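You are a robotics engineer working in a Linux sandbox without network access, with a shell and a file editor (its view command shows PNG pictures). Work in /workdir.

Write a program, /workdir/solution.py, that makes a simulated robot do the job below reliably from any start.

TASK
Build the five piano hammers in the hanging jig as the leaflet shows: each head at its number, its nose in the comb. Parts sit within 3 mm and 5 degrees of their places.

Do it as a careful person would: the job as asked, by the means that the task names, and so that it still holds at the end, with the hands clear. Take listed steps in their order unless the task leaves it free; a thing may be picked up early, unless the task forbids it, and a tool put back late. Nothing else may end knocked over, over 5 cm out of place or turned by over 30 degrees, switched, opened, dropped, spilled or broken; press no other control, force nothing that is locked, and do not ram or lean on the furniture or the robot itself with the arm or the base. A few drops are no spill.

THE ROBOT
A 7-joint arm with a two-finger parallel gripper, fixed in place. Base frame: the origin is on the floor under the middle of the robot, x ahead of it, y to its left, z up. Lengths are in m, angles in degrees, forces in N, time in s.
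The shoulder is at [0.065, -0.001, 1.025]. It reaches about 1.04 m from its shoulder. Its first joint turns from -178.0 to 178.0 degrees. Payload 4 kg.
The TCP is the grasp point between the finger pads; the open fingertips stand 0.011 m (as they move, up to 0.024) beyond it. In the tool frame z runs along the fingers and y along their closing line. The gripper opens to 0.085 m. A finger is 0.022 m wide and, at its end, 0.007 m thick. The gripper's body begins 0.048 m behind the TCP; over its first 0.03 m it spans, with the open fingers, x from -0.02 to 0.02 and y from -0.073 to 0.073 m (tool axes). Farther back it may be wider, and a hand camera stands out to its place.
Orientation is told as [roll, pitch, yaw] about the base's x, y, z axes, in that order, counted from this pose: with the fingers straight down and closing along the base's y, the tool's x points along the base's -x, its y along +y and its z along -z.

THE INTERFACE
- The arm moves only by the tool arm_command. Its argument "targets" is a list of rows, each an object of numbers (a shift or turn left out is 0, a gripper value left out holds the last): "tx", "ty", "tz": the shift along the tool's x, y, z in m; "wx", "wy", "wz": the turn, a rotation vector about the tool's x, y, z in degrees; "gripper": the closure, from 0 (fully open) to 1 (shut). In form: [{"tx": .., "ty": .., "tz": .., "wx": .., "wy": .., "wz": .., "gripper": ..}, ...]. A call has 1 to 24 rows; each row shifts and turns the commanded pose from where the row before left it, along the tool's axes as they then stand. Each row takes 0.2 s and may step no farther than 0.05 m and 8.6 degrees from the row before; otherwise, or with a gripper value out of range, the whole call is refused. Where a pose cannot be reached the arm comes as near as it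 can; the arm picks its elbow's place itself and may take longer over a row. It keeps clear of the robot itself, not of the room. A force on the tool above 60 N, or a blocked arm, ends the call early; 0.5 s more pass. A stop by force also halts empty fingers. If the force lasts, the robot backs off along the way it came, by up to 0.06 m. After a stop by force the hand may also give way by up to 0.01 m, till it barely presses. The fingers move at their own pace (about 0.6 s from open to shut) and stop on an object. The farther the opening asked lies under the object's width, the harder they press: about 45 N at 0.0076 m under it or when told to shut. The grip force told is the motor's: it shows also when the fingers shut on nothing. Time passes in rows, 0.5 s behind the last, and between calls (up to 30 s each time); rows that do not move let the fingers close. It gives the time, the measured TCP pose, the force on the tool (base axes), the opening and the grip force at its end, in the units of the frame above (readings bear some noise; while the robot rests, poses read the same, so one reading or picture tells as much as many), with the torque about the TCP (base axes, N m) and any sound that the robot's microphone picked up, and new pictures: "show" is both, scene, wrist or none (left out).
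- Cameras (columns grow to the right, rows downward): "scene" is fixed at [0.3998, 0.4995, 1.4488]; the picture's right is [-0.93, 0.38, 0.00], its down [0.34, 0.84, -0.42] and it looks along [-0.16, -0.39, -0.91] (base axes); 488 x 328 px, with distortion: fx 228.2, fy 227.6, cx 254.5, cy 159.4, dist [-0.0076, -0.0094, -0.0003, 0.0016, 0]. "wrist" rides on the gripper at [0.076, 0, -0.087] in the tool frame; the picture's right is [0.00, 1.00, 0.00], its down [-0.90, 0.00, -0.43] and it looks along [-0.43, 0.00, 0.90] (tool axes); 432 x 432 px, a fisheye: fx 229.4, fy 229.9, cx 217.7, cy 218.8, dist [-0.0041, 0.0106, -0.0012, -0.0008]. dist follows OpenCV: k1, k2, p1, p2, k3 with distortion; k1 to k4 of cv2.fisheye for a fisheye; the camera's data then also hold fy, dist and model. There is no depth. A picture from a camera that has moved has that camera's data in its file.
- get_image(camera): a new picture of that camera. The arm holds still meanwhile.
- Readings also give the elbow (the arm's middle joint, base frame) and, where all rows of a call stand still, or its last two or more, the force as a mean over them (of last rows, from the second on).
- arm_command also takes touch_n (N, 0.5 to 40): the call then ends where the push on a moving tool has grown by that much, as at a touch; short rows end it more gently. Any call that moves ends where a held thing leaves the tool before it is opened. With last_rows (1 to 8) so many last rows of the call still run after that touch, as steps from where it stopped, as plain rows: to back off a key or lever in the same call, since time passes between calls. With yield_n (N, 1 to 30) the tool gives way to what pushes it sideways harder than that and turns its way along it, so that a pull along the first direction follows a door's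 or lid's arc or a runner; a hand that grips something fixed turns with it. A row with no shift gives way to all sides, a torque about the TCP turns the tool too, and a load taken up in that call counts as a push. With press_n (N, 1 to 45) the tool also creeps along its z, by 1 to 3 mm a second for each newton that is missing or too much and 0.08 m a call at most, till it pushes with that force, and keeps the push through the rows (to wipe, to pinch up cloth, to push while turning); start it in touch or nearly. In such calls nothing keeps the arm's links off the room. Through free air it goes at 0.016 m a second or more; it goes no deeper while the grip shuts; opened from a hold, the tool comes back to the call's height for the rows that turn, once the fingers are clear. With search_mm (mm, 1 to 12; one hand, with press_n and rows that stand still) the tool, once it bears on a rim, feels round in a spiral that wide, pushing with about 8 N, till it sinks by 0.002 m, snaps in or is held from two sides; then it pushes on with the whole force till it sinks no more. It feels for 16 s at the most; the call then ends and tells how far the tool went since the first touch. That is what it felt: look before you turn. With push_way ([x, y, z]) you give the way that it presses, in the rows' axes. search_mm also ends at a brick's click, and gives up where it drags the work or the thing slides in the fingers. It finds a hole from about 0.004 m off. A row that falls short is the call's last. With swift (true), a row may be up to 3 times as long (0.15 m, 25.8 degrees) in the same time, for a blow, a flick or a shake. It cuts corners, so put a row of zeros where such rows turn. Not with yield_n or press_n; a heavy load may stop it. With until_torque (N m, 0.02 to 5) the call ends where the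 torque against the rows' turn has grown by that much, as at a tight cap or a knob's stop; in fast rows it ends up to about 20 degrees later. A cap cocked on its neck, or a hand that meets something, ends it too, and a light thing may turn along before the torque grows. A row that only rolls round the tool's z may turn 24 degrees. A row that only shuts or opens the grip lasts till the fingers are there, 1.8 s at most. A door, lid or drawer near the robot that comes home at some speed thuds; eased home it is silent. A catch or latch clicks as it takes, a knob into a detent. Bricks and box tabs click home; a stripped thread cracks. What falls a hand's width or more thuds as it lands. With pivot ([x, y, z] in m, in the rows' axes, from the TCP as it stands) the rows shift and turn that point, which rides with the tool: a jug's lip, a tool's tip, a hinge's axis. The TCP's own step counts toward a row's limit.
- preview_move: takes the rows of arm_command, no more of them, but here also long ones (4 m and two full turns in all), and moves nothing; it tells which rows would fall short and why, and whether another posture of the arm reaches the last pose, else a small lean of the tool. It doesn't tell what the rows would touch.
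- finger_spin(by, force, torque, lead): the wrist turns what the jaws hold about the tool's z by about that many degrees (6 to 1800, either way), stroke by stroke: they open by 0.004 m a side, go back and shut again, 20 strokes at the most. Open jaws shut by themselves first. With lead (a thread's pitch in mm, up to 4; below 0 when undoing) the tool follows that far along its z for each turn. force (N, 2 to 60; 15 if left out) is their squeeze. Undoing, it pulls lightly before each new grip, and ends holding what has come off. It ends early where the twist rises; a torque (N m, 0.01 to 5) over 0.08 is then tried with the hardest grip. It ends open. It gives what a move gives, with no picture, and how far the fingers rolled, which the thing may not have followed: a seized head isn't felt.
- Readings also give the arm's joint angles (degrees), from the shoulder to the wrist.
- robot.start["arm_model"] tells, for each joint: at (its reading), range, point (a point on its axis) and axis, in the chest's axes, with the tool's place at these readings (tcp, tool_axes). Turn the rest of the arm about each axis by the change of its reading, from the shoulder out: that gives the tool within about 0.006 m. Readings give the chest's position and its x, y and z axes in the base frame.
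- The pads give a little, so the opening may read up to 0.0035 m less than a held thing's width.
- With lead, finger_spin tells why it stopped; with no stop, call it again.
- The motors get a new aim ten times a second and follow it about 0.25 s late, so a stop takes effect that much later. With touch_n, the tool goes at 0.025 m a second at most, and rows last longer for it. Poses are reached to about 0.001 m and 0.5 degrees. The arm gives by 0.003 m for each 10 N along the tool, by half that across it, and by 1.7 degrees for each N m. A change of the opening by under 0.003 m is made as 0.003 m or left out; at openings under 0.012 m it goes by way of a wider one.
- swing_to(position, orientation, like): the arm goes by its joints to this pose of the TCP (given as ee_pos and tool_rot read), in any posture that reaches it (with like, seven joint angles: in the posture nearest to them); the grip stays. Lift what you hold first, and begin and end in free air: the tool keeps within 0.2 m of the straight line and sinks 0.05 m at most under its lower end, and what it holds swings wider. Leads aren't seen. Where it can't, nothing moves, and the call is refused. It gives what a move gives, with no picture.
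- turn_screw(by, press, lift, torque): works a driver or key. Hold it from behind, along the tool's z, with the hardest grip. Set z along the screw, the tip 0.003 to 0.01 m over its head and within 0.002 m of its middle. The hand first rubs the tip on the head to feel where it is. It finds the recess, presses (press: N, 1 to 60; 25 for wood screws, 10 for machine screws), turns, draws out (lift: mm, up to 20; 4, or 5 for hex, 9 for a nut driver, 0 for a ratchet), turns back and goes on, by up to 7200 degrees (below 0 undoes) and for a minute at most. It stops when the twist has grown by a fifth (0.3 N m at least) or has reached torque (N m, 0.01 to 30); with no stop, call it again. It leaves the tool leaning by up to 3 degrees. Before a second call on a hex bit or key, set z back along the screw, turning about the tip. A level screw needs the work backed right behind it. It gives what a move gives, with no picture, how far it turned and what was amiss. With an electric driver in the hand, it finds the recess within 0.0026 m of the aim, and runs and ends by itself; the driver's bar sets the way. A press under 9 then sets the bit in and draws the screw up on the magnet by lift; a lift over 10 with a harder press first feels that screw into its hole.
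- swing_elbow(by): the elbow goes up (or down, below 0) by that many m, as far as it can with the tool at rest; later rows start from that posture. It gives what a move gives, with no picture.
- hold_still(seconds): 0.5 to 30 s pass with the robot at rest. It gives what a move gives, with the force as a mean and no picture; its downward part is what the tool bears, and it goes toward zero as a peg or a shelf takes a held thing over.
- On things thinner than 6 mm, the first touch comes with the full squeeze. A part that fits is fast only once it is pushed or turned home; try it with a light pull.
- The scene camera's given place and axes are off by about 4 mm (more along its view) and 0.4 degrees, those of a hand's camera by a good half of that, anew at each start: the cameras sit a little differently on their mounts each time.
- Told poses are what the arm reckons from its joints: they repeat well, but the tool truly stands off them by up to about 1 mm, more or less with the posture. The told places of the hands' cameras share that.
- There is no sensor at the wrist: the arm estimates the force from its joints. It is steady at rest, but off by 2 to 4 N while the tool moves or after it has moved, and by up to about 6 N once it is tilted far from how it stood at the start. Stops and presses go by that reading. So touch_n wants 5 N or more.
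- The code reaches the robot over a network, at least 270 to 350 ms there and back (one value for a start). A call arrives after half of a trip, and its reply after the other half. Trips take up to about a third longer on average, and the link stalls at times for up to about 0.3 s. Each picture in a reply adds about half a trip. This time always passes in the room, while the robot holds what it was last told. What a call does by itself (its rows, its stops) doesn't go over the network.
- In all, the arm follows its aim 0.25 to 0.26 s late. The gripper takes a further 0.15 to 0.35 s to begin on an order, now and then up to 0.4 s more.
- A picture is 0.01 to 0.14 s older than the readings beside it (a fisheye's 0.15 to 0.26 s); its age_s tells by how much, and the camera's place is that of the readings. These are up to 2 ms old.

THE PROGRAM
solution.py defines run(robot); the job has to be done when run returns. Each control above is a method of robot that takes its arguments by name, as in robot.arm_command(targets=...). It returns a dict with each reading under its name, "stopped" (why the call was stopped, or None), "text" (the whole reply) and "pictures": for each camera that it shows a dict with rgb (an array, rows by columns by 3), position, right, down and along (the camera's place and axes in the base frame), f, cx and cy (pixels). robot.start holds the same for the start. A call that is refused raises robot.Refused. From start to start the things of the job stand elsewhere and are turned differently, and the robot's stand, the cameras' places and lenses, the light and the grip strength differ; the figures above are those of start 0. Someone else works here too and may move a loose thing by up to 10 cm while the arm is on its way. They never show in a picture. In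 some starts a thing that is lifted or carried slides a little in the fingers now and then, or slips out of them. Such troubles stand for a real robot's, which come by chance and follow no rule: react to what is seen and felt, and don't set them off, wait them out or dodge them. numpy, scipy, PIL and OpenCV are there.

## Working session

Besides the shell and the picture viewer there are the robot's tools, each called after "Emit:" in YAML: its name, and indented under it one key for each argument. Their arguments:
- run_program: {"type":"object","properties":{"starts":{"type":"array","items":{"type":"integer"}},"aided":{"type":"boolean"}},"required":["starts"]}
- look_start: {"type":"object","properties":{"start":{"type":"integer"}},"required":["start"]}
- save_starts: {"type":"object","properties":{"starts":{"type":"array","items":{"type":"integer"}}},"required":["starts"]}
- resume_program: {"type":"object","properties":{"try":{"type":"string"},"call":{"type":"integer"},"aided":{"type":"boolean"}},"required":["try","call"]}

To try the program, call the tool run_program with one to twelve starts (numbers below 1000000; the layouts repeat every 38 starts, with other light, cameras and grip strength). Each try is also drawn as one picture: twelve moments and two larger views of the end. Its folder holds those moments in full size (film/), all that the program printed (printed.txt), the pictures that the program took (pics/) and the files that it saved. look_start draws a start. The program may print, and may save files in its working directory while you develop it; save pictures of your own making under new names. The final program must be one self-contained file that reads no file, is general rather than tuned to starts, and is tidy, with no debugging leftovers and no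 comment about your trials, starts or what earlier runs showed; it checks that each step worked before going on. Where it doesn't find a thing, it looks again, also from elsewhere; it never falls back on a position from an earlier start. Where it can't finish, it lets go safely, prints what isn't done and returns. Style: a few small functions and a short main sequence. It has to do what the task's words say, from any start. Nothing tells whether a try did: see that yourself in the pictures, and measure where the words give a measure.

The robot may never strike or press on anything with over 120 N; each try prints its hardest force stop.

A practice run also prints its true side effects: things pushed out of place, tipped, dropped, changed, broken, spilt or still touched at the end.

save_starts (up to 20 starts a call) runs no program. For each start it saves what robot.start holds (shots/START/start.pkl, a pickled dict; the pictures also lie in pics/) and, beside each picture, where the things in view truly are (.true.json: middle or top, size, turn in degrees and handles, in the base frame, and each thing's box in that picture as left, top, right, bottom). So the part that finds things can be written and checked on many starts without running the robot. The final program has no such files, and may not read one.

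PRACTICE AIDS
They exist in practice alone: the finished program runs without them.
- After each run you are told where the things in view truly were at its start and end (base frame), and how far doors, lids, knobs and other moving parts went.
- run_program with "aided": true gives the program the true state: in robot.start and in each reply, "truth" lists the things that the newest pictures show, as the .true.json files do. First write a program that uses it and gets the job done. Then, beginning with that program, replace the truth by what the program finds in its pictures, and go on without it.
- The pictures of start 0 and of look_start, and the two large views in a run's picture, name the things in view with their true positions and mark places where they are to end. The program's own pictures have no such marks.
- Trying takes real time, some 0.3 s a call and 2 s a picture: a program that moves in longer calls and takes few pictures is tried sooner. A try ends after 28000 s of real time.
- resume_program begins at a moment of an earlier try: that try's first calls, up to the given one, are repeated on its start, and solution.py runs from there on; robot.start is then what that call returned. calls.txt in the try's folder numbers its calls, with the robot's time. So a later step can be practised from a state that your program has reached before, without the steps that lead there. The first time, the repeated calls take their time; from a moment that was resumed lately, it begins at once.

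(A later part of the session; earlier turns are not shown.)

```bash
cd /workdir; cat > truths.py <<'E'
import json,pickle,sys
def things(i):
    out={}
    for c in ('scene','wrist'):
        for t in json.load(open(f'/workdir/shots/{i}/pics/000_{c}.true.json'))['things']:
            out[(t['name'],tuple(t['centre']))]=t
    return list(out.values())
if __name__=='__main__':
    names=set()
    for i in range(38):
        T=things(i); d=pickle.load(open(f'/workdir/shots/{i}/start.pkl','rb'))
        print('==',i,d['ee_pos'],d['tool_rot'],'chest',d['chest position'][2])
        for t in T:
            names.add(t['name'])
            if t['name'] not in('hammer shank','hammer butt') and not (t['name']=='hammer head' and t['tilt']==3 and abs(t['centre'][2]-.778)<.002): print('   ',t['name'],t['centre'],t['size'][2] if t['name']=='hammer head' else t['size'],t['yaw'],t['tilt'],t['foot_top_z'])
    print(names)
E
python3 truths.py
```

```text
== 0 [0.1574, 0.4323, 1.0736] [0.0, 0.0, 0.0] chest 1.0246
    hammer head [0.51, 0.062, 0.774] 0.04 -147.0 9 [0.75, 0.797]
    hammer head [0.368, -0.114, 0.759] 0.034 118.0 90 [0.754, 0.765]
== 1 [0.3757, -0.0142, 1.1564] [0.1, 0.0, 0.0] chest 1.0248
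    hammer head [0.454, 0.014, 0.756] 0.04 102.0 14 [0.727, 0.785]
    hammer head [0.3, -0.15, 0.754] 0.034 161.0 11 [0.73, 0.778]
    peg board [0.462, -0.091, 0.761] [0.1, 0.22, 0.042] -94.0 0 [0.74, 0.782]
== 2 [0.4318, 0.1579, 1.0992] [0.0, 0.0, 0.0] chest 1.025
    hammer head [0.247, -0.038, 0.754] 0.034 33.0 11 [0.73, 0.778]
    leaflet [0.718, 0.145, 0.873] [0.42, 0.193, 0.265] -76.0 0 [0.74, 1.005]
== 3 [0.412, 0.1686, 1.0867] [0.0, 0.0, 0.1] chest 1.0248
    hammer head [0.589, -0.085, 0.756] 0.04 144.0 14 [0.727, 0.785]
    hammer head [0.31, 0.067, 0.754] 0.034 -86.0 11 [0.73, 0.778]
    shank block [0.44, 0.374, 0.754] [0.04, 0.2, 0.028] -86.0 0 [0.74, 0.768]
== 4 [0.1435, 0.3479, 1.1461] [-0.1, 0.0, 0.1] chest 1.0248
    hammer head [0.464, -0.209, 0.756] 0.04 -65.0 14 [0.727, 0.785]
    hammer head [0.33, -0.217, 0.754] 0.034 -29.0 11 [0.73, 0.778]
== 5 [0.4119, 0.248, 1.0867] [0.0, 0.0, 0.0] chest 1.0249
    hammer head [0.495, -0.091, 0.756] 0.04 71.0 14 [0.727, 0.785]
    hammer head [0.28, -0.159, 0.755] 0.034 -12.0 94 [0.739, 0.77]
    shank block [0.379, 0.294, 0.754] [0.04, 0.2, 0.028] -83.0 0 [0.74, 0.768]
== 6 [0.4208, -0.0126, 1.0719] [0.2, 0.0, -0.4] chest 1.0248
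    hammer head [0.432, 0.068, 0.756] 0.04 -100.0 14 [0.727, 0.785]
    hammer head [0.269, -0.068, 0.754] 0.034 -175.0 11 [0.73, 0.778]
    peg board [0.455, -0.051, 0.761] [0.1, 0.22, 0.042] -86.0 0 [0.74, 0.782]
== 7 [0.4595, 0.0191, 1.107] [0.1, -0.1, 0.0] chest 1.0246
    hammer head [0.368, -0.125, 0.754] 0.034 -113.0 11 [0.73, 0.778]
    peg board [0.507, -0.044, 0.761] [0.1, 0.22, 0.042] -81.0 0 [0.74, 0.782]
== 8 [0.0593, -0.3717, 1.1041] [0.0, 0.0, 0.0] chest 1.0248
    hammer head [-0.127, -0.391, 0.77] 0.04 -85.0 14 [0.741, 0.799]
    hammer head [0.015, -0.291, 0.754] 0.034 -108.0 11 [0.73, 0.778]
    peg board [-0.145, -0.331, 0.761] [0.1, 0.22, 0.042] 175.0 0 [0.74, 0.782]
== 9 [0.4337, 0.036, 1.1016] [0.0, 0.1, -0.1] chest 1.0248
    hammer head [0.587, 0.205, 0.754] 0.04 136.0 111 [0.737, 0.77]
    hammer head [0.625, -0.034, 0.754] 0.034 36.0 11 [0.73, 0.778]
    peg board [0.677, 0.116, 0.761] [0.1, 0.22, 0.042] -42.0 0 [0.74, 0.782]
== 10 [0.4121, 0.1734, 1.0743] [0.1, -0.1, 0.0] chest 1.0249
    hammer head [0.336, -0.086, 0.754] 0.034 148.0 11 [0.73, 0.778]
    shank block [0.484, 0.257, 0.754] [0.04, 0.2, 0.028] -116.0 0 [0.74, 0.768]
== 11 [0.4342, -0.0096, 1.1201] [0.0, -0.1, 0.0] chest 1.0248
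    hammer head [0.438, 0.029, 0.753] 0.04 91.0 112 [0.738, 0.769]
    hammer head [0.281, 0.059, 0.754] 0.034 -24.0 11 [0.73, 0.778]
    peg board [0.478, -0.107, 0.761] [0.1, 0.22, 0.042] -86.0 0 [0.74, 0.782]
== 12 [0.4203, -0.1863, 1.1501] [0.0, 0.0, 0.0] chest 1.0246
    hammer head [0.329, -0.454, 0.756] 0.04 -123.0 14 [0.727, 0.785]
    hammer head [0.198, -0.326, 0.754] 0.034 12.0 11 [0.73, 0.778]
    shank block [0.574, -0.215, 0.754] [0.04, 0.2, 0.028] -134.0 0 [0.74, 0.768]
== 13 [0.4596, 0.0106, 1.1185] [-0.1, 0.0, 0.0] chest 1.0248
    hammer head [0.388, 0.088, 0.754] 0.034 -127.0 11 [0.73, 0.778]
    peg board [0.505, -0.028, 0.761] [0.1, 0.22, 0.042] -92.0 0 [0.74, 0.782]
== 14 [-0.0463, -0.3738, 1.0954] [0.0, 0.0, -0.1] chest 1.0248
    hammer head [0.035, -0.37, 0.756] 0.04 1.0 115 [0.737, 0.775]
    hammer head [0.097, -0.304, 0.754] 0.034 83.0 11 [0.73, 0.778]
    peg board [-0.109, -0.438, 0.761] [0.1, 0.22, 0.042] 180.0 0 [0.74, 0.782]
== 15 [0.3808, 0.2575, 1.1311] [0.0, 0.0, 0.1] chest 1.0249
    hammer head [0.382, -0.327, 0.753] 0.034 -10.0 90 [0.74, 0.767]
    treble key block [0.462, 0.377, 0.784] [0.037, 0.178, 0.088] -90.0 0 [0.74, 0.828]
== 16 [0.4487, -0.1011, 1.1132] [0.0, 0.0, 0.0] chest 1.0248
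    hammer head [-0.129, -0.298, 0.754] 0.034 165.0 11 [0.73, 0.778]
== 17 [0.3882, -0.1751, 1.152] [0.0, 0.0, 0.0] chest 1.0247
    hammer head [-0.234, -0.398, 0.756] 0.04 -179.0 14 [0.727, 0.785]
    hammer head [-0.073, -0.271, 0.754] 0.034 -145.0 11 [0.73, 0.778]
    treble key block [0.527, -0.362, 0.784] [0.037, 0.178, 0.088] -180.0 0 [0.74, 0.828]
== 18 [0.0593, 0.3716, 1.1118] [0.2, -0.1, 0.1] chest 1.0249
    hammer head [0.501, 0.011, 0.756] 0.04 73.0 14 [0.727, 0.785]
    hammer head [0.276, -0.038, 0.754] 0.034 54.0 11 [0.73, 0.778]
== 19 [-0.0191, -0.4419, 1.0529] [-0.1, 0.1, 0.0] chest 1.0249
    hammer head [-0.072, -0.236, 0.754] 0.034 93.0 11 [0.73, 0.778]
    peg board [-0.128, -0.395, 0.761] [0.1, 0.22, 0.042] 174.0 0 [0.74, 0.782]
    leaflet [0.035, -0.735, 0.873] [0.42, 0.193, 0.265] -163.0 0 [0.74, 1.005]
== 20 [0.3645, -0.0935, 1.1581] [0.1, -0.1, -0.1] chest 1.025
    hammer head [-0.022, -0.395, 0.752] 0.04 0.0 113 [0.735, 0.77]
    hammer head [-0.105, -0.22, 0.754] 0.034 48.0 11 [0.73, 0.778]
== 21 [0.1777, 0.3317, 1.1006] [0.0, 0.0, 0.1] chest 1.0248
    hammer head [0.547, -0.137, 0.759] 0.04 99.0 90 [0.754, 0.765]
    hammer head [0.372, -0.114, 0.745] 0.034 114.0 90 [0.74, 0.751]
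== 22 [0.3449, 0.3039, 1.0962] [0.0, 0.1, 0.0] chest 1.0246
    hammer head [0.476, -0.308, 0.756] 0.04 -103.0 14 [0.727, 0.785]
    hammer head [0.378, -0.298, 0.745] 0.034 -97.0 90 [0.74, 0.751]
    treble key block [0.462, 0.477, 0.784] [0.037, 0.178, 0.088] -90.0 0 [0.74, 0.828]
== 23 [0.4597, -0.0099, 1.1127] [0.0, 0.0, 0.0] chest 1.0247
    hammer head [0.53, -0.107, 0.756] 0.04 -93.0 14 [0.727, 0.785]
    hammer head [0.382, 0.072, 0.754] 0.034 -119.0 11 [0.73, 0.778]
    peg board [0.485, -0.021, 0.761] [0.1, 0.22, 0.042] -91.0 0 [0.74, 0.782]
    soft pedal [0.441, -0.174, 0.748] [0.053, 0.246, 0.015] -90.0 0 [0.74, 0.755]
== 24 [0.2722, -0.3609, 1.0582] [0.0, -0.1, 0.0] chest 1.0247
    hammer head [0.038, -0.401, 0.757] 0.04 75.0 90 [0.752, 0.763]
    hammer head [-0.13, -0.287, 0.754] 0.034 10.0 11 [0.73, 0.778]
    shank block [0.379, -0.416, 0.754] [0.04, 0.2, 0.028] -169.0 0 [0.74, 0.768]
== 25 [0.2008, 0.4137, 1.0836] [0.0, 0.0, 0.0] chest 1.0247
    hammer head [0.636, 0.113, 0.754] 0.034 81.0 11 [0.73, 0.778]
    treble key block [0.272, 0.593, 0.784] [0.037, 0.178, 0.088] -45.0 0 [0.74, 0.828]
== 26 [0.3152, -0.2913, 1.1502] [-0.1, -0.1, -0.1] chest 1.0248
    hammer head [0.099, -0.231, 0.754] 0.034 -65.0 11 [0.73, 0.778]
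== 27 [0.4536, -0.3002, 1.0938] [-0.1, 0.0, 0.0] chest 1.0249
    hammer head [-0.08, -0.378, 0.752] 0.04 16.0 97 [0.738, 0.767]
    hammer head [-0.059, -0.255, 0.754] 0.034 -168.0 11 [0.73, 0.778]
    treble key block [0.527, -0.362, 0.784] [0.037, 0.178, 0.088] -180.0 0 [0.74, 0.828]
== 28 [0.3755, -0.0139, 1.1364] [-0.1, 0.0, 0.3] chest 1.0247
    hammer head [0.561, -0.011, 0.76] 0.04 -169.0 2 [0.739, 0.781]
    hammer head [0.362, -0.014, 0.758] 0.034 126.0 5 [0.738, 0.778]
    soft pedal [0.391, -0.124, 0.748] [0.053, 0.246, 0.015] -90.0 0 [0.74, 0.755]
== 29 [0.2285, 0.2994, 1.1485] [0.0, 0.0, 0.0] chest 1.0248
    hammer head [0.462, 0.031, 0.76] 0.04 104.0 1 [0.739, 0.78]
    hammer head [0.328, 0.055, 0.754] 0.034 36.0 11 [0.73, 0.778]
== 30 [0.3919, 0.2405, 1.138] [0.0, 0.0, 0.0] chest 1.0249
    hammer head [0.538, -0.096, 0.756] 0.04 149.0 14 [0.727, 0.785]
    hammer head [0.258, -0.036, 0.752] 0.034 -73.0 24 [0.721, 0.784]
    shank block [0.385, 0.4, 0.754] [0.04, 0.2, 0.028] -81.0 0 [0.74, 0.768]
== 31 [0.0909, 0.3645, 1.1293] [-0.2, 0.0, 0.0] chest 1.0247
    hammer head [0.519, -0.196, 0.756] 0.04 155.0 14 [0.727, 0.785]
    hammer head [0.309, -0.1, 0.759] 0.034 49.0 90 [0.754, 0.765]
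== 32 [0.3315, 0.2775, 1.1093] [0.0, 0.0, 0.1] chest 1.0247
    hammer head [0.542, 0.042, 0.756] 0.04 47.0 14 [0.727, 0.785]
    hammer head [0.318, 0.177, 0.754] 0.034 132.0 11 [0.73, 0.778]
    shank block [0.483, 0.459, 0.754] [0.04, 0.2, 0.028] -77.0 0 [0.74, 0.768]
== 33 [0.227, 0.2996, 1.1287] [0.0, 0.1, 0.2] chest 1.0247
    hammer head [0.579, -0.062, 0.76] 0.04 3.0 2 [0.739, 0.782]
    hammer head [0.41, 0.016, 0.754] 0.034 -35.0 11 [0.73, 0.778]
== 34 [0.4141, -0.0927, 1.1042] [0.0, 0.0, 0.0] chest 1.0248
    hammer head [-0.009, -0.414, 0.755] 0.04 -176.0 120 [0.739, 0.771]
    hammer head [-0.061, -0.208, 0.754] 0.034 91.0 11 [0.73, 0.778]
== 35 [0.3746, -0.0367, 1.1442] [0.0, 0.0, 0.0] chest 1.0247
    hammer head [0.517, -0.072, 0.754] 0.04 -90.0 98 [0.738, 0.771]
    hammer head [0.322, -0.176, 0.755] 0.034 -19.0 90 [0.74, 0.769]
    peg board [0.452, -0.192, 0.761] [0.1, 0.22, 0.042] -109.0 0 [0.74, 0.782]
== 36 [0.4539, -0.1326, 1.0555] [0.0, -0.1, 0.0] chest 1.0248
    hammer head [0.558, -0.186, 0.756] 0.04 -91.0 14 [0.727, 0.785]
    hammer head [0.417, -0.232, 0.754] 0.034 -49.0 11 [0.73, 0.778]
    peg board [0.562, -0.275, 0.761] [0.1, 0.22, 0.042] -81.0 0 [0.74, 0.782]
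== 37 [0.0859, -0.4493, 1.0585] [0.0, 0.0, -0.1] chest 1.0249
    hammer head [-0.052, -0.383, 0.768] 0.04 177.0 14 [0.739, 0.797]
    hammer head [-0.15, -0.217, 0.754] 0.034 -18.0 11 [0.73, 0.778]
    shank block [0.281, -0.387, 0.754] [0.04, 0.2, 0.028] -173.0 0 [0.74, 0.768]
{'shank block', 'hammer head', 'hammer shank', 'hammer butt', 'soft pedal', 'treble key block', 'peg board', 'leaflet'}
```

```bash
cd /workdir; cat > lib0.py <<'E'
import numpy as np, pickle
from scipy.spatial.transform import Rotation as Rot
R0=np.diag([-1.,1,-1])
def rot_of(r): return Rot.from_euler('xyz',r['tool_rot'],degrees=True).as_matrix()@R0
def down(yaw,pitch=0,roll=0): return Rot.from_euler('xyz',[roll,pitch,yaw],degrees=True).as_matrix()@R0
class Arm:
    def __init__(s,robot):
        s.robot=robot; s.r=robot.start; s.p=np.array(s.r['ee_pos']); s.R=rot_of(s.r); s.log=[]
    def rows(s,p,R,step=0.045,turn=8.0):
        rv=Rot.from_matrix(s.R.T@R).as_rotvec()
        n=int(max(1,np.ceil(np.linalg.norm(p-s.p)/step),np.ceil(np.degrees(np.linalg.norm(rv))/turn)))
        out=[];Rc=s.R
        for i in range(n):
            t=Rc.T@(p-s.p)/n; w=np.degrees(rv)/n
            out.append(dict(tx=t[0],ty=t[1],tz=t[2],wx=w[0],wy=w[1],wz=w[2]))
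            Rc=Rc@Rot.from_rotvec(rv/n).as_matrix()
        return [{k:float(v) for k,v in o.items()} for o in out]
    def go(s,p,R=None,show=None,grip=None,step=0.045,turn=8.0,**kw):
        p=np.array(p,float); R=s.R if R is None else R
        rows=s.rows(p,R,step,turn)
        if grip is not None: rows[0]['gripper']=float(grip)
        while rows:
            part,rows=rows[:24],rows[24:]
            k=dict(kw)
            if show and not rows: k['show']=show
            s.r=s.robot.arm_command(targets=part,**k)
            if s.r['stopped']: break
        s.p,s.R=p,R
        e=np.array(s.r['ee_pos'])-p; a=np.degrees(Rot.from_matrix(rot_of(s.r)@R.T).as_rotvec())
        print('go',p.round(4),'err',(e*1000).round(1),a.round(2),'F',s.r['wrist_force'],'w',s.r['grip_width'],'J',s.r['joint angles'],s.r['stopped'],'t',s.r['t'])
        if s.r['stopped']: s.p=np.array(s.r['ee_pos']); s.R=rot_of(s.r)
        return s.r
    def look(s,tag=''):
        r=s.robot.get_image(camera='wrist'); s.log.append((tag,r,s.r)); return r
    def view(s,target,dist,yaw,tilt):
        "camera looks at target from dist; tilt: angle of the view from straight down"
        R=down(yaw,-(tilt-25.5))
        c=np.array(target)-R@np.array([-.43,0,.903])*dist
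        return c-R@np.array([.076,0,-.087]),R
    def save(s): pickle.dump(s.log,open('log.pkl','wb'))
E
cat lib0.py > solution.py; cat >> solution.py <<'E'
def run(robot):
    a=Arm(robot)
    print(robot.start.keys())
    a.go([.35,.3,1.07],down(0))
    def v(t,d,yaw,tilt):
        p,R=a.view(t,d,yaw,tilt); a.go(p,R); r=a.look()
        return r
    r=v([.45,.15,.75],.4,0,5); print(r.keys(), r['text']); print(r.get('truth'))
    v([.75,.28,.88],.26,10,60)
    v([.75,.17,.88],.2,10,60)
    v([.75,.37,.88],.2,10,60)
    a.go([.4,.2,1.0],down(0))
    v([.47,.16,.76],.25,0,10)
    v([.50,.16,.82],.2,0,50)
    a.go([.4,.2,1.0],down(0))
    v([.317,.291,.76],.14,0,25)
    v([.317,.291,.76],.14,-60,45)
    v([.345,.183,.76],.15,0,45)
    a.go([.35,.0,1.0],down(0))
    v([.46,-.09,.78],.17,0,25)
    v([.40,-.1,.78],.15,0,50)
    v([.37,-.11,.76],.14,-30,10)
    a.go([.35,.0,1.0],down(0))
    v([.51,.06,.78],.2,0,35)
    a.go([.35,.2,1.0],down(0))
    v([.47,.36,.82],.2,0,35)
    a.save()
E
```

```text
(no output)
```

Emit:
run_program:
  starts: [0]
  aided: true

```text
start 0: the program ran to its end; ended at 55 s after 34 calls; force stops 0; side effects: none; picture: runs/004_start0/film.png
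truly, at the start (base frame, m): hammer butt middle [0.345, 0.183, 0.758], turned -6.0 degrees; hammer shank middle [0.394, 0.343, 0.803], turned -77.0 degrees; hammer head middle [0.51, 0.062, 0.774], turned -147.0 degrees; hammer butt middle [0.317, 0.291, 0.758], turned -108.0 degrees; hammer shank middle [0.433, 0.352, 0.803], turned -77.0 degrees; hammer head middle [0.368, -0.114, 0.759], turned 118.0 degrees; hammer butt middle [0.302, 0.434, 0.758], turned -126.0 degrees; hammer shank middle [0.472, 0.36, 0.803], turned -77.0 degrees; hammer head middle [0.561, -0.078, 0.778], turned -168.0 degrees; hammer butt middle [0.507, 0.458, 0.758], turned 141.0 degrees; hammer shank middle [0.511, 0.369, 0.803], turned -77.0 degrees; hammer head middle [0.432, -0.105, 0.778], turned -168.0 degrees; hammer butt middle [0.383, 0.211, 0.758], turned 0.0 degrees; hammer shank middle [0.55, 0.378, 0.803], turned -77.0 degrees; hammer head middle [0.475, -0.096, 0.778], turned -168.0 degrees
truly, at the end (base frame, m): hammer butt middle [0.345, 0.183, 0.758], turned -6.0 degrees; hammer shank middle [0.394, 0.343, 0.803], turned -77.0 degrees; hammer head middle [0.51, 0.062, 0.774], turned -147.0 degrees; hammer butt middle [0.317, 0.291, 0.758], turned -108.0 degrees; hammer shank middle [0.433, 0.352, 0.803], turned -77.0 degrees; hammer butt middle [0.302, 0.434, 0.758], turned -126.0 degrees; hammer shank middle [0.472, 0.36, 0.803], turned -77.0 degrees; hammer head middle [0.561, -0.078, 0.778], turned -168.0 degrees; hammer butt middle [0.507, 0.458, 0.758], turned 141.0 degrees; hammer shank middle [0.511, 0.369, 0.803], turned -77.0 degrees; hammer head middle [0.431, -0.106, 0.778], turned -169.0 degrees; hammer butt middle [0.383, 0.211, 0.758], turned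 0.0 degrees; hammer shank middle [0.55, 0.378, 0.803], turned -77.0 degrees; hammer head middle [0.475, -0.097, 0.778], turned -168.0 degrees; shank block middle [0.472, 0.36, 0.754], turned -77.0 degrees; stop rail middle [0.49, 0.567, 0.748], turned 0.0 degrees
4] F [0.5, 1.8, 0.6] w 0.0851 J [10.4, 31.3, -7.7, 93.5, 19.7, 22.0, 157.9] None t 8.9
go [0.6897 0.3594 0.9515] err [ 0.4 -0.7  0.2] [-0.18  0.07 -0.31] F [-1.4, 0.9, -1.4] w 0.0851 J [36.6, 41.5, 1.8, 73.5, 23.0, 35.7, 138.9] None t 11.3
go [0.4 0.2 1. ] err [-0.9 -0.6  0.2] [ 0.3 -0.5  0. ] F [1.8, 1.4, 0.1] w 0.0851 J [23.4, 14.3, -8.7, 99.0, 2.3, 66.3, 147.2] None t 14.3
go [0.4767 0.16   0.9021] err [-0.   0.2  0.9] [-0.  -0.3 -0.3] F [2.1, 0.0, 0.4] w 0.0851 J [14.4, 37.1, -5.5, 83.6, -1.8, 73.8, 161.2] None t 16.4
go [0.4521 0.16   0.901 ] err [ 0.1 -0.1 -0.5] [ 0.09 -0.1   0.04] F [0.3, 2.2, 0.6] w 0.0851 J [44.2, 15.8, 16.1, 126.7, 24.9, 18.0, 128.1] None t 19.6
go [0.4 0.2 1. ] err [-0.4 -0.3  0.3] [ 0.1 -0.4  0.1] F [-0.8, -0.8, -0.3] w 0.0851 J [31.3, 14.1, 1.3, 98.9, -0.2, 66.6, 150.0] None t 21.8
go [0.3331 0.291  0.7993] err [-0.2 -0.7 -0.4] [-0.1  0.   0. ] F [1.8, 0.3, -0.4] w 0.0851 J [46.4, 33.8, 0.0, 114.2, -0.5, 32.5, 134.0] None t 24.0
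go [0.3179 0.2895 0.8024] err [ 0.1  0.8 -0. ] [ 0.14 -0.25 -0.3 ] F [-1.2, 1.3, 1.0] w 0.0851 J [83.7, 41.2, 33.2, 109.6, -5.4, 43.0, 67.9] None t 27.0
go [0.3397 0.183  0.8095] err [-0.1 -0.1 -0.6] [-0.19 -0.1   0.23] F [-0.3, 1.0, -0.5] w 0.0851 J [69.2, 27.0, 30.6, 141.8, 28.4, 0.0, 108.7] None t 29.9
go [0.35 0.   1.  ] err [-0.6  0.4  0.1] [ 0.5 -0.4  0.2] F [-0.3, 1.1, 0.9] w 0.0851 J [-68.4, 35.3, -102.8, 113.6, 35.1, 77.3, 134.6] None t 37.8
go [ 0.4635 -0.09    0.8465] err [-0.8  0.2 -0.7] [-0.1  0.1  0.1] F [0.2, 2.0, 0.6] w 0.0851 J [-54.7, 54.7, -73.9, 107.5, 58.1, 67.6, 139.2] None t 39.7
go [ 0.3904 -0.1     0.8289] err [-0.2  0.4 -0.8] [-0.09 -0.1  -0.14] F [0.6, 1.6, 0.2] w 0.0851 J [-75.6, 49.5, -76.6, 144.1, 104.0, 41.7, 100.4] None t 42.2
go [ 0.3923 -0.1229  0.7938] err [-0.1  3.1  4. ] [ 1.09 -0.62  0.35] F [-2.2, 4.3, 12.0] w 0.0855 J [-60.7, 59.5, -65.6, 106.6, 48.4, 68.0, 124.9] None t 45.0
go [0.35 0.   1.  ] err [-0.3  0.1 -0.5] [-0.3 -0.1  0.2] F [0.7, 0.2, 1.4] w 0.0851 J [-67.5, 34.8, -102.0, 113.4, 35.2, 77.6, 134.4] None t 47.6
go [0.4847 0.06   0.8707] err [-0.4 -1.   0.3] [ 0.   0.1 -0.1] F [0.4, 0.2, -0.8] w 0.0851 J [-35.3, 44.6, -70.1, 113.0, 59.3, 55.5, 116.7] None t 50.1
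go [0.35 0.2  1.  ] err [-0.5 -0.2  0.1] [-0.2 -0.2 -0.2] F [0.4, -0.2, 1.2] w 0.0851 J [-21.5, 31.3, -84.1, 104.0, 32.6, 75.1, 108.8] None t 52.8
go [0.4447 0.36   0.9107] err [-0.2 -0.8 -0.3] [ 0.   0.4 -0.2] F [-0.7, 0.5, -0.6] w 0.0851 J [13.7, 47.0, -61.1, 88.1, 52.3, 69.6, 94.9] None t 54.7
```

```bash
cd /workdir; ls runs/004_start0 runs/004_start0/pics; head -c 3500 runs/004_start0/printed.txt; cat runs/004_start0/calls.txt | head -20
```

```text
runs/004_start0:
calls.txt
film
film.png
log.pkl
pics
printed.txt
solution.py

runs/004_start0/pics:
000_scene.json
000_scene.png
000_wrist.json
000_wrist.png
003_wrist.json
003_wrist.png
006_wrist.json
006_wrist.png
008_wrist.json
008_wrist.png
010_wrist.json
010_wrist.png
014_wrist.json
014_wrist.png
017_wrist.json
017_wrist.png
021_wrist.json
021_wrist.png
023_wrist.json
023_wrist.png
026_wrist.json
026_wrist.png
030_wrist.json
030_wrist.png
032_wrist.json
032_wrist.png
035_wrist.json
035_wrist.png
039_wrist.json
039_wrist.png
042_wrist.json
042_wrist.png
dict_keys(['stopped', 'text', 't', 'ee_pos', 'tool_rot', 'wrist_force', 'ft_torque', 'grip_width', 'grip_force', 'joint angles', 'elbow', 'chest position', 'chest axes', 'truth', 'pictures', 'arm_model'])
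go [0.35 0.3  1.07] err [ 0.4 -1.2  0.7] [0.1 0.  0. ] F [0.2, 2.1, 0.2] w 0.0851 J [53.9, 14.5, 11.0, 85.1, -2.9, 80.6, 137.2] None t 2.0
go [0.4561 0.15   1.0405] err [-0.4 -0.8 -0.5] [ 0.37  0.2  -0.14] F [0.9, 0.9, 0.7] w 0.0851 J [24.0, 31.1, 14.3, 69.6, -11.6, 100.4, 169.4] None t 3.9
dict_keys(['stopped', 'text', 'taken', 'truth', 'pictures']) taken
[{'name': 'hammer butt', 'centre': [0.345, 0.183, 0.758], 'size': [0.012, 0.048, 0.036], 'yaw': -6.0, 'tilt': 0, 'foot_top_z': [0.74, 0.776]}, {'name': 'hammer shank', 'centre': [0.394, 0.343, 0.803], 'size': [0.006, 0.006, 0.115], 'yaw': -77.0, 'tilt': 0, 'foot_top_z': [0.746, 0.861]}, {'name': 'hammer head', 'centre': [0.51, 0.062, 0.774], 'size': [0.011, 0.077, 0.04], 'yaw': -147.0, 'tilt': 9, 'foot_top_z': [0.75, 0.797]}, {'name': 'hammer butt', 'centre': [0.317, 0.291, 0.758], 'size': [0.012, 0.048, 0.036], 'yaw': -108.0, 'tilt': 0, 'foot_top_z': [0.74, 0.776]}, {'name': 'hammer shank', 'centre': [0.433, 0.352, 0.803], 'size': [0.006, 0.006, 0.115], 'yaw': -77.0, 'tilt': 0, 'foot_top_z': [0.746, 0.861]}, {'name': 'hammer head', 'centre': [0.368, -0.114, 0.759], 'size': [0.011, 0.077, 0.034], 'yaw': 118.0, 'tilt': 90, 'foot_top_z': [0.754, 0.765]}, {'name': 'hammer butt', 'centre': [0.302, 0.434, 0.758], 'size': [0.012, 0.048, 0.036], 'yaw': -126.0, 'tilt': 0, 'foot_top_z': [0.74, 0.776]}, {'name': 'hammer shank', 'centre': [0.472, 0.36, 0.803], 'size': [0.006, 0.006, 0.115], 'yaw': -77.0, 'tilt': 0, 'foot_top_z': [0.746, 0.861]}, {'name': 'hammer head', 'centre': [0.561, -0.078, 0.778], 'size': [0.011, 0.077, 0.028], 'yaw': -168.0, 'tilt': 3, 'foot_top_z': [0.762, 0.794]}, {'name': 'hammer butt', 'centre': [0.507, 0.458, 0.758], 'size': [0.012, 0.048, 0.036], 'yaw': 141.0, 'tilt': 0, 'foot_top_z': [0.74, 0.776]},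 {'name': 'hammer shank', 'centre': [0.511, 0.369, 0.803], 'size': [0.006, 0.006, 0.115], 'yaw': -77.0, 'tilt': 0, 'foot_top_z': [0.746, 0.861]}, {'name': 'hammer head', 'centre': [0.432, -0.105, 0.778], 'size': [0.011, 0.077, 0.022], 'yaw': -168.0, 'tilt': 3, 'foot_top_z': [0.765, 0.791]}, {'name': 'hammer butt', 'centre': [0.383, 0.211, 0.758], 'size': [0.012, 0.048, 0.036], 'yaw': 0.0, 'tilt': 0, 'foot_top_z': [0.74, 0.776]}, {'name': 'hammer shank', 'centre': [0.55, 0.378, 0.803], 'size': [0.006, 0.006, 0.115], 'yaw': -77.0, 'tilt': 0, 'foot_top_z': [0.746, 0.861]}, {'name': 'hammer head', 'centre': [0.475, -0.096, 0.778], 'size': [0.011, 0.077, 0.017], 'yaw': -168.0, 'tilt': 3, 'foot_top_z': [0.768, 0.789]}, {'name': 'shank block', 'centre': [0.472, 0.36, 0.754], 'size': [0.04, 0.2, 0.028], 'yaw': -77.0, 'tilt': 0, 'foot_top_z': [0.74, 0.768]}]
go [0.6385 0.2603 0.9815] err [-0.4 -0.9  0.4] [-0.2   0.17 -0.31] F [0.3, 2.3, 2.0] w 0.0851 J [37.8, 27.8, 12.5, 93.1, 10.4, 27.3, 153.5] None t 6.6
go [0.6897 0.1594 0.9515] err [ 0.2 -0.9  0.3] [ 0.08  0.01 -0.14] F [0.5, 1.8, 0.6] w 0.0851 J [10.4, 31.3, -7.7, 93.5, 19.7, 22.0, 157.9] None t 8.9
go [0.6897 0.3594 0.9515] err [ 0.4 -0.7  0.2] [-0.18  0.07 -0.31] F [-1.4, 0.9, -1.4] w 0.0851 J [36.6, 41.5, 1.8, 73.5, 23.0, 35.7, 138.9] None t 11.3
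go [0.4 0.2 1. ] err [-0.9 -0.6  0.2] [ 0.3 -0.5  0. ] F [1.8, 1.4, 0.1] w 0.0851 J [23.4, 14.3, -8.7, 99.0, 2.3, 66.3, 147.2] None t 14.3
go [0.4767 0.16   0.9021] err [-0.   0.1 2.0 s arm_command
2 3.9 s arm_command
3 4.2 s get_image
4 6.6 s arm_command
5 7.0 s get_image
6 8.9 s arm_command
7 9.3 s get_image
8 11.3 s arm_command
9 11.7 s get_image
10 14.3 s arm_command
11 16.4 s arm_command
12 16.8 s get_image
13 19.6 s arm_command
14 19.9 s get_image
15 21.8 s arm_command
16 24.0 s arm_command
17 24.4 s get_image
18 27.0 s arm_command
19 27.3 s get_image
20 29.9 s arm_command
```

```bash
cd /workdir; cat > mont.py <<'E'
import sys,cv2,glob,numpy as np
def mont(files,dst,s=2,cols=2,box=None,rot=True):
    ims=[]
    for f in files:
        im=cv2.imread(f)
        if box: im=im[box[1]:box[3],box[0]:box[2]]
        im=cv2.resize(im,None,fx=s,fy=s,interpolation=cv2.INTER_CUBIC)
        if rot: im=im[::-1,::-1].copy()
        cv2.putText(im,f.split('/')[-1][:3],(3,14),0,.5,(0,255,255),1)
        ims.append(im)
    while len(ims)%cols: ims.append(ims[0]*0)
    cv2.imwrite(dst,np.vstack([np.hstack(ims[i:i+cols]) for i in range(0,len(ims),cols)]))
E
python3 -c "
from mont import *
F=sorted(glob.glob('runs/004_start0/pics/*wrist.png'))
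mont(F[2:5],'v/a.png',3,1,(20,60,420,340))
mont(F[2:3],'v/a.png',4,1,(20,60,420,340))
mont(F[5:7],'v/b.png',3,1,(20,90,420,340))
mont(F[7:10],'v/c.png',3,2,(100,100,340,340))
mont(F[10:14],'v/d.png',3,2,(80,80,360,340))
"
```

```text
(no output)
```

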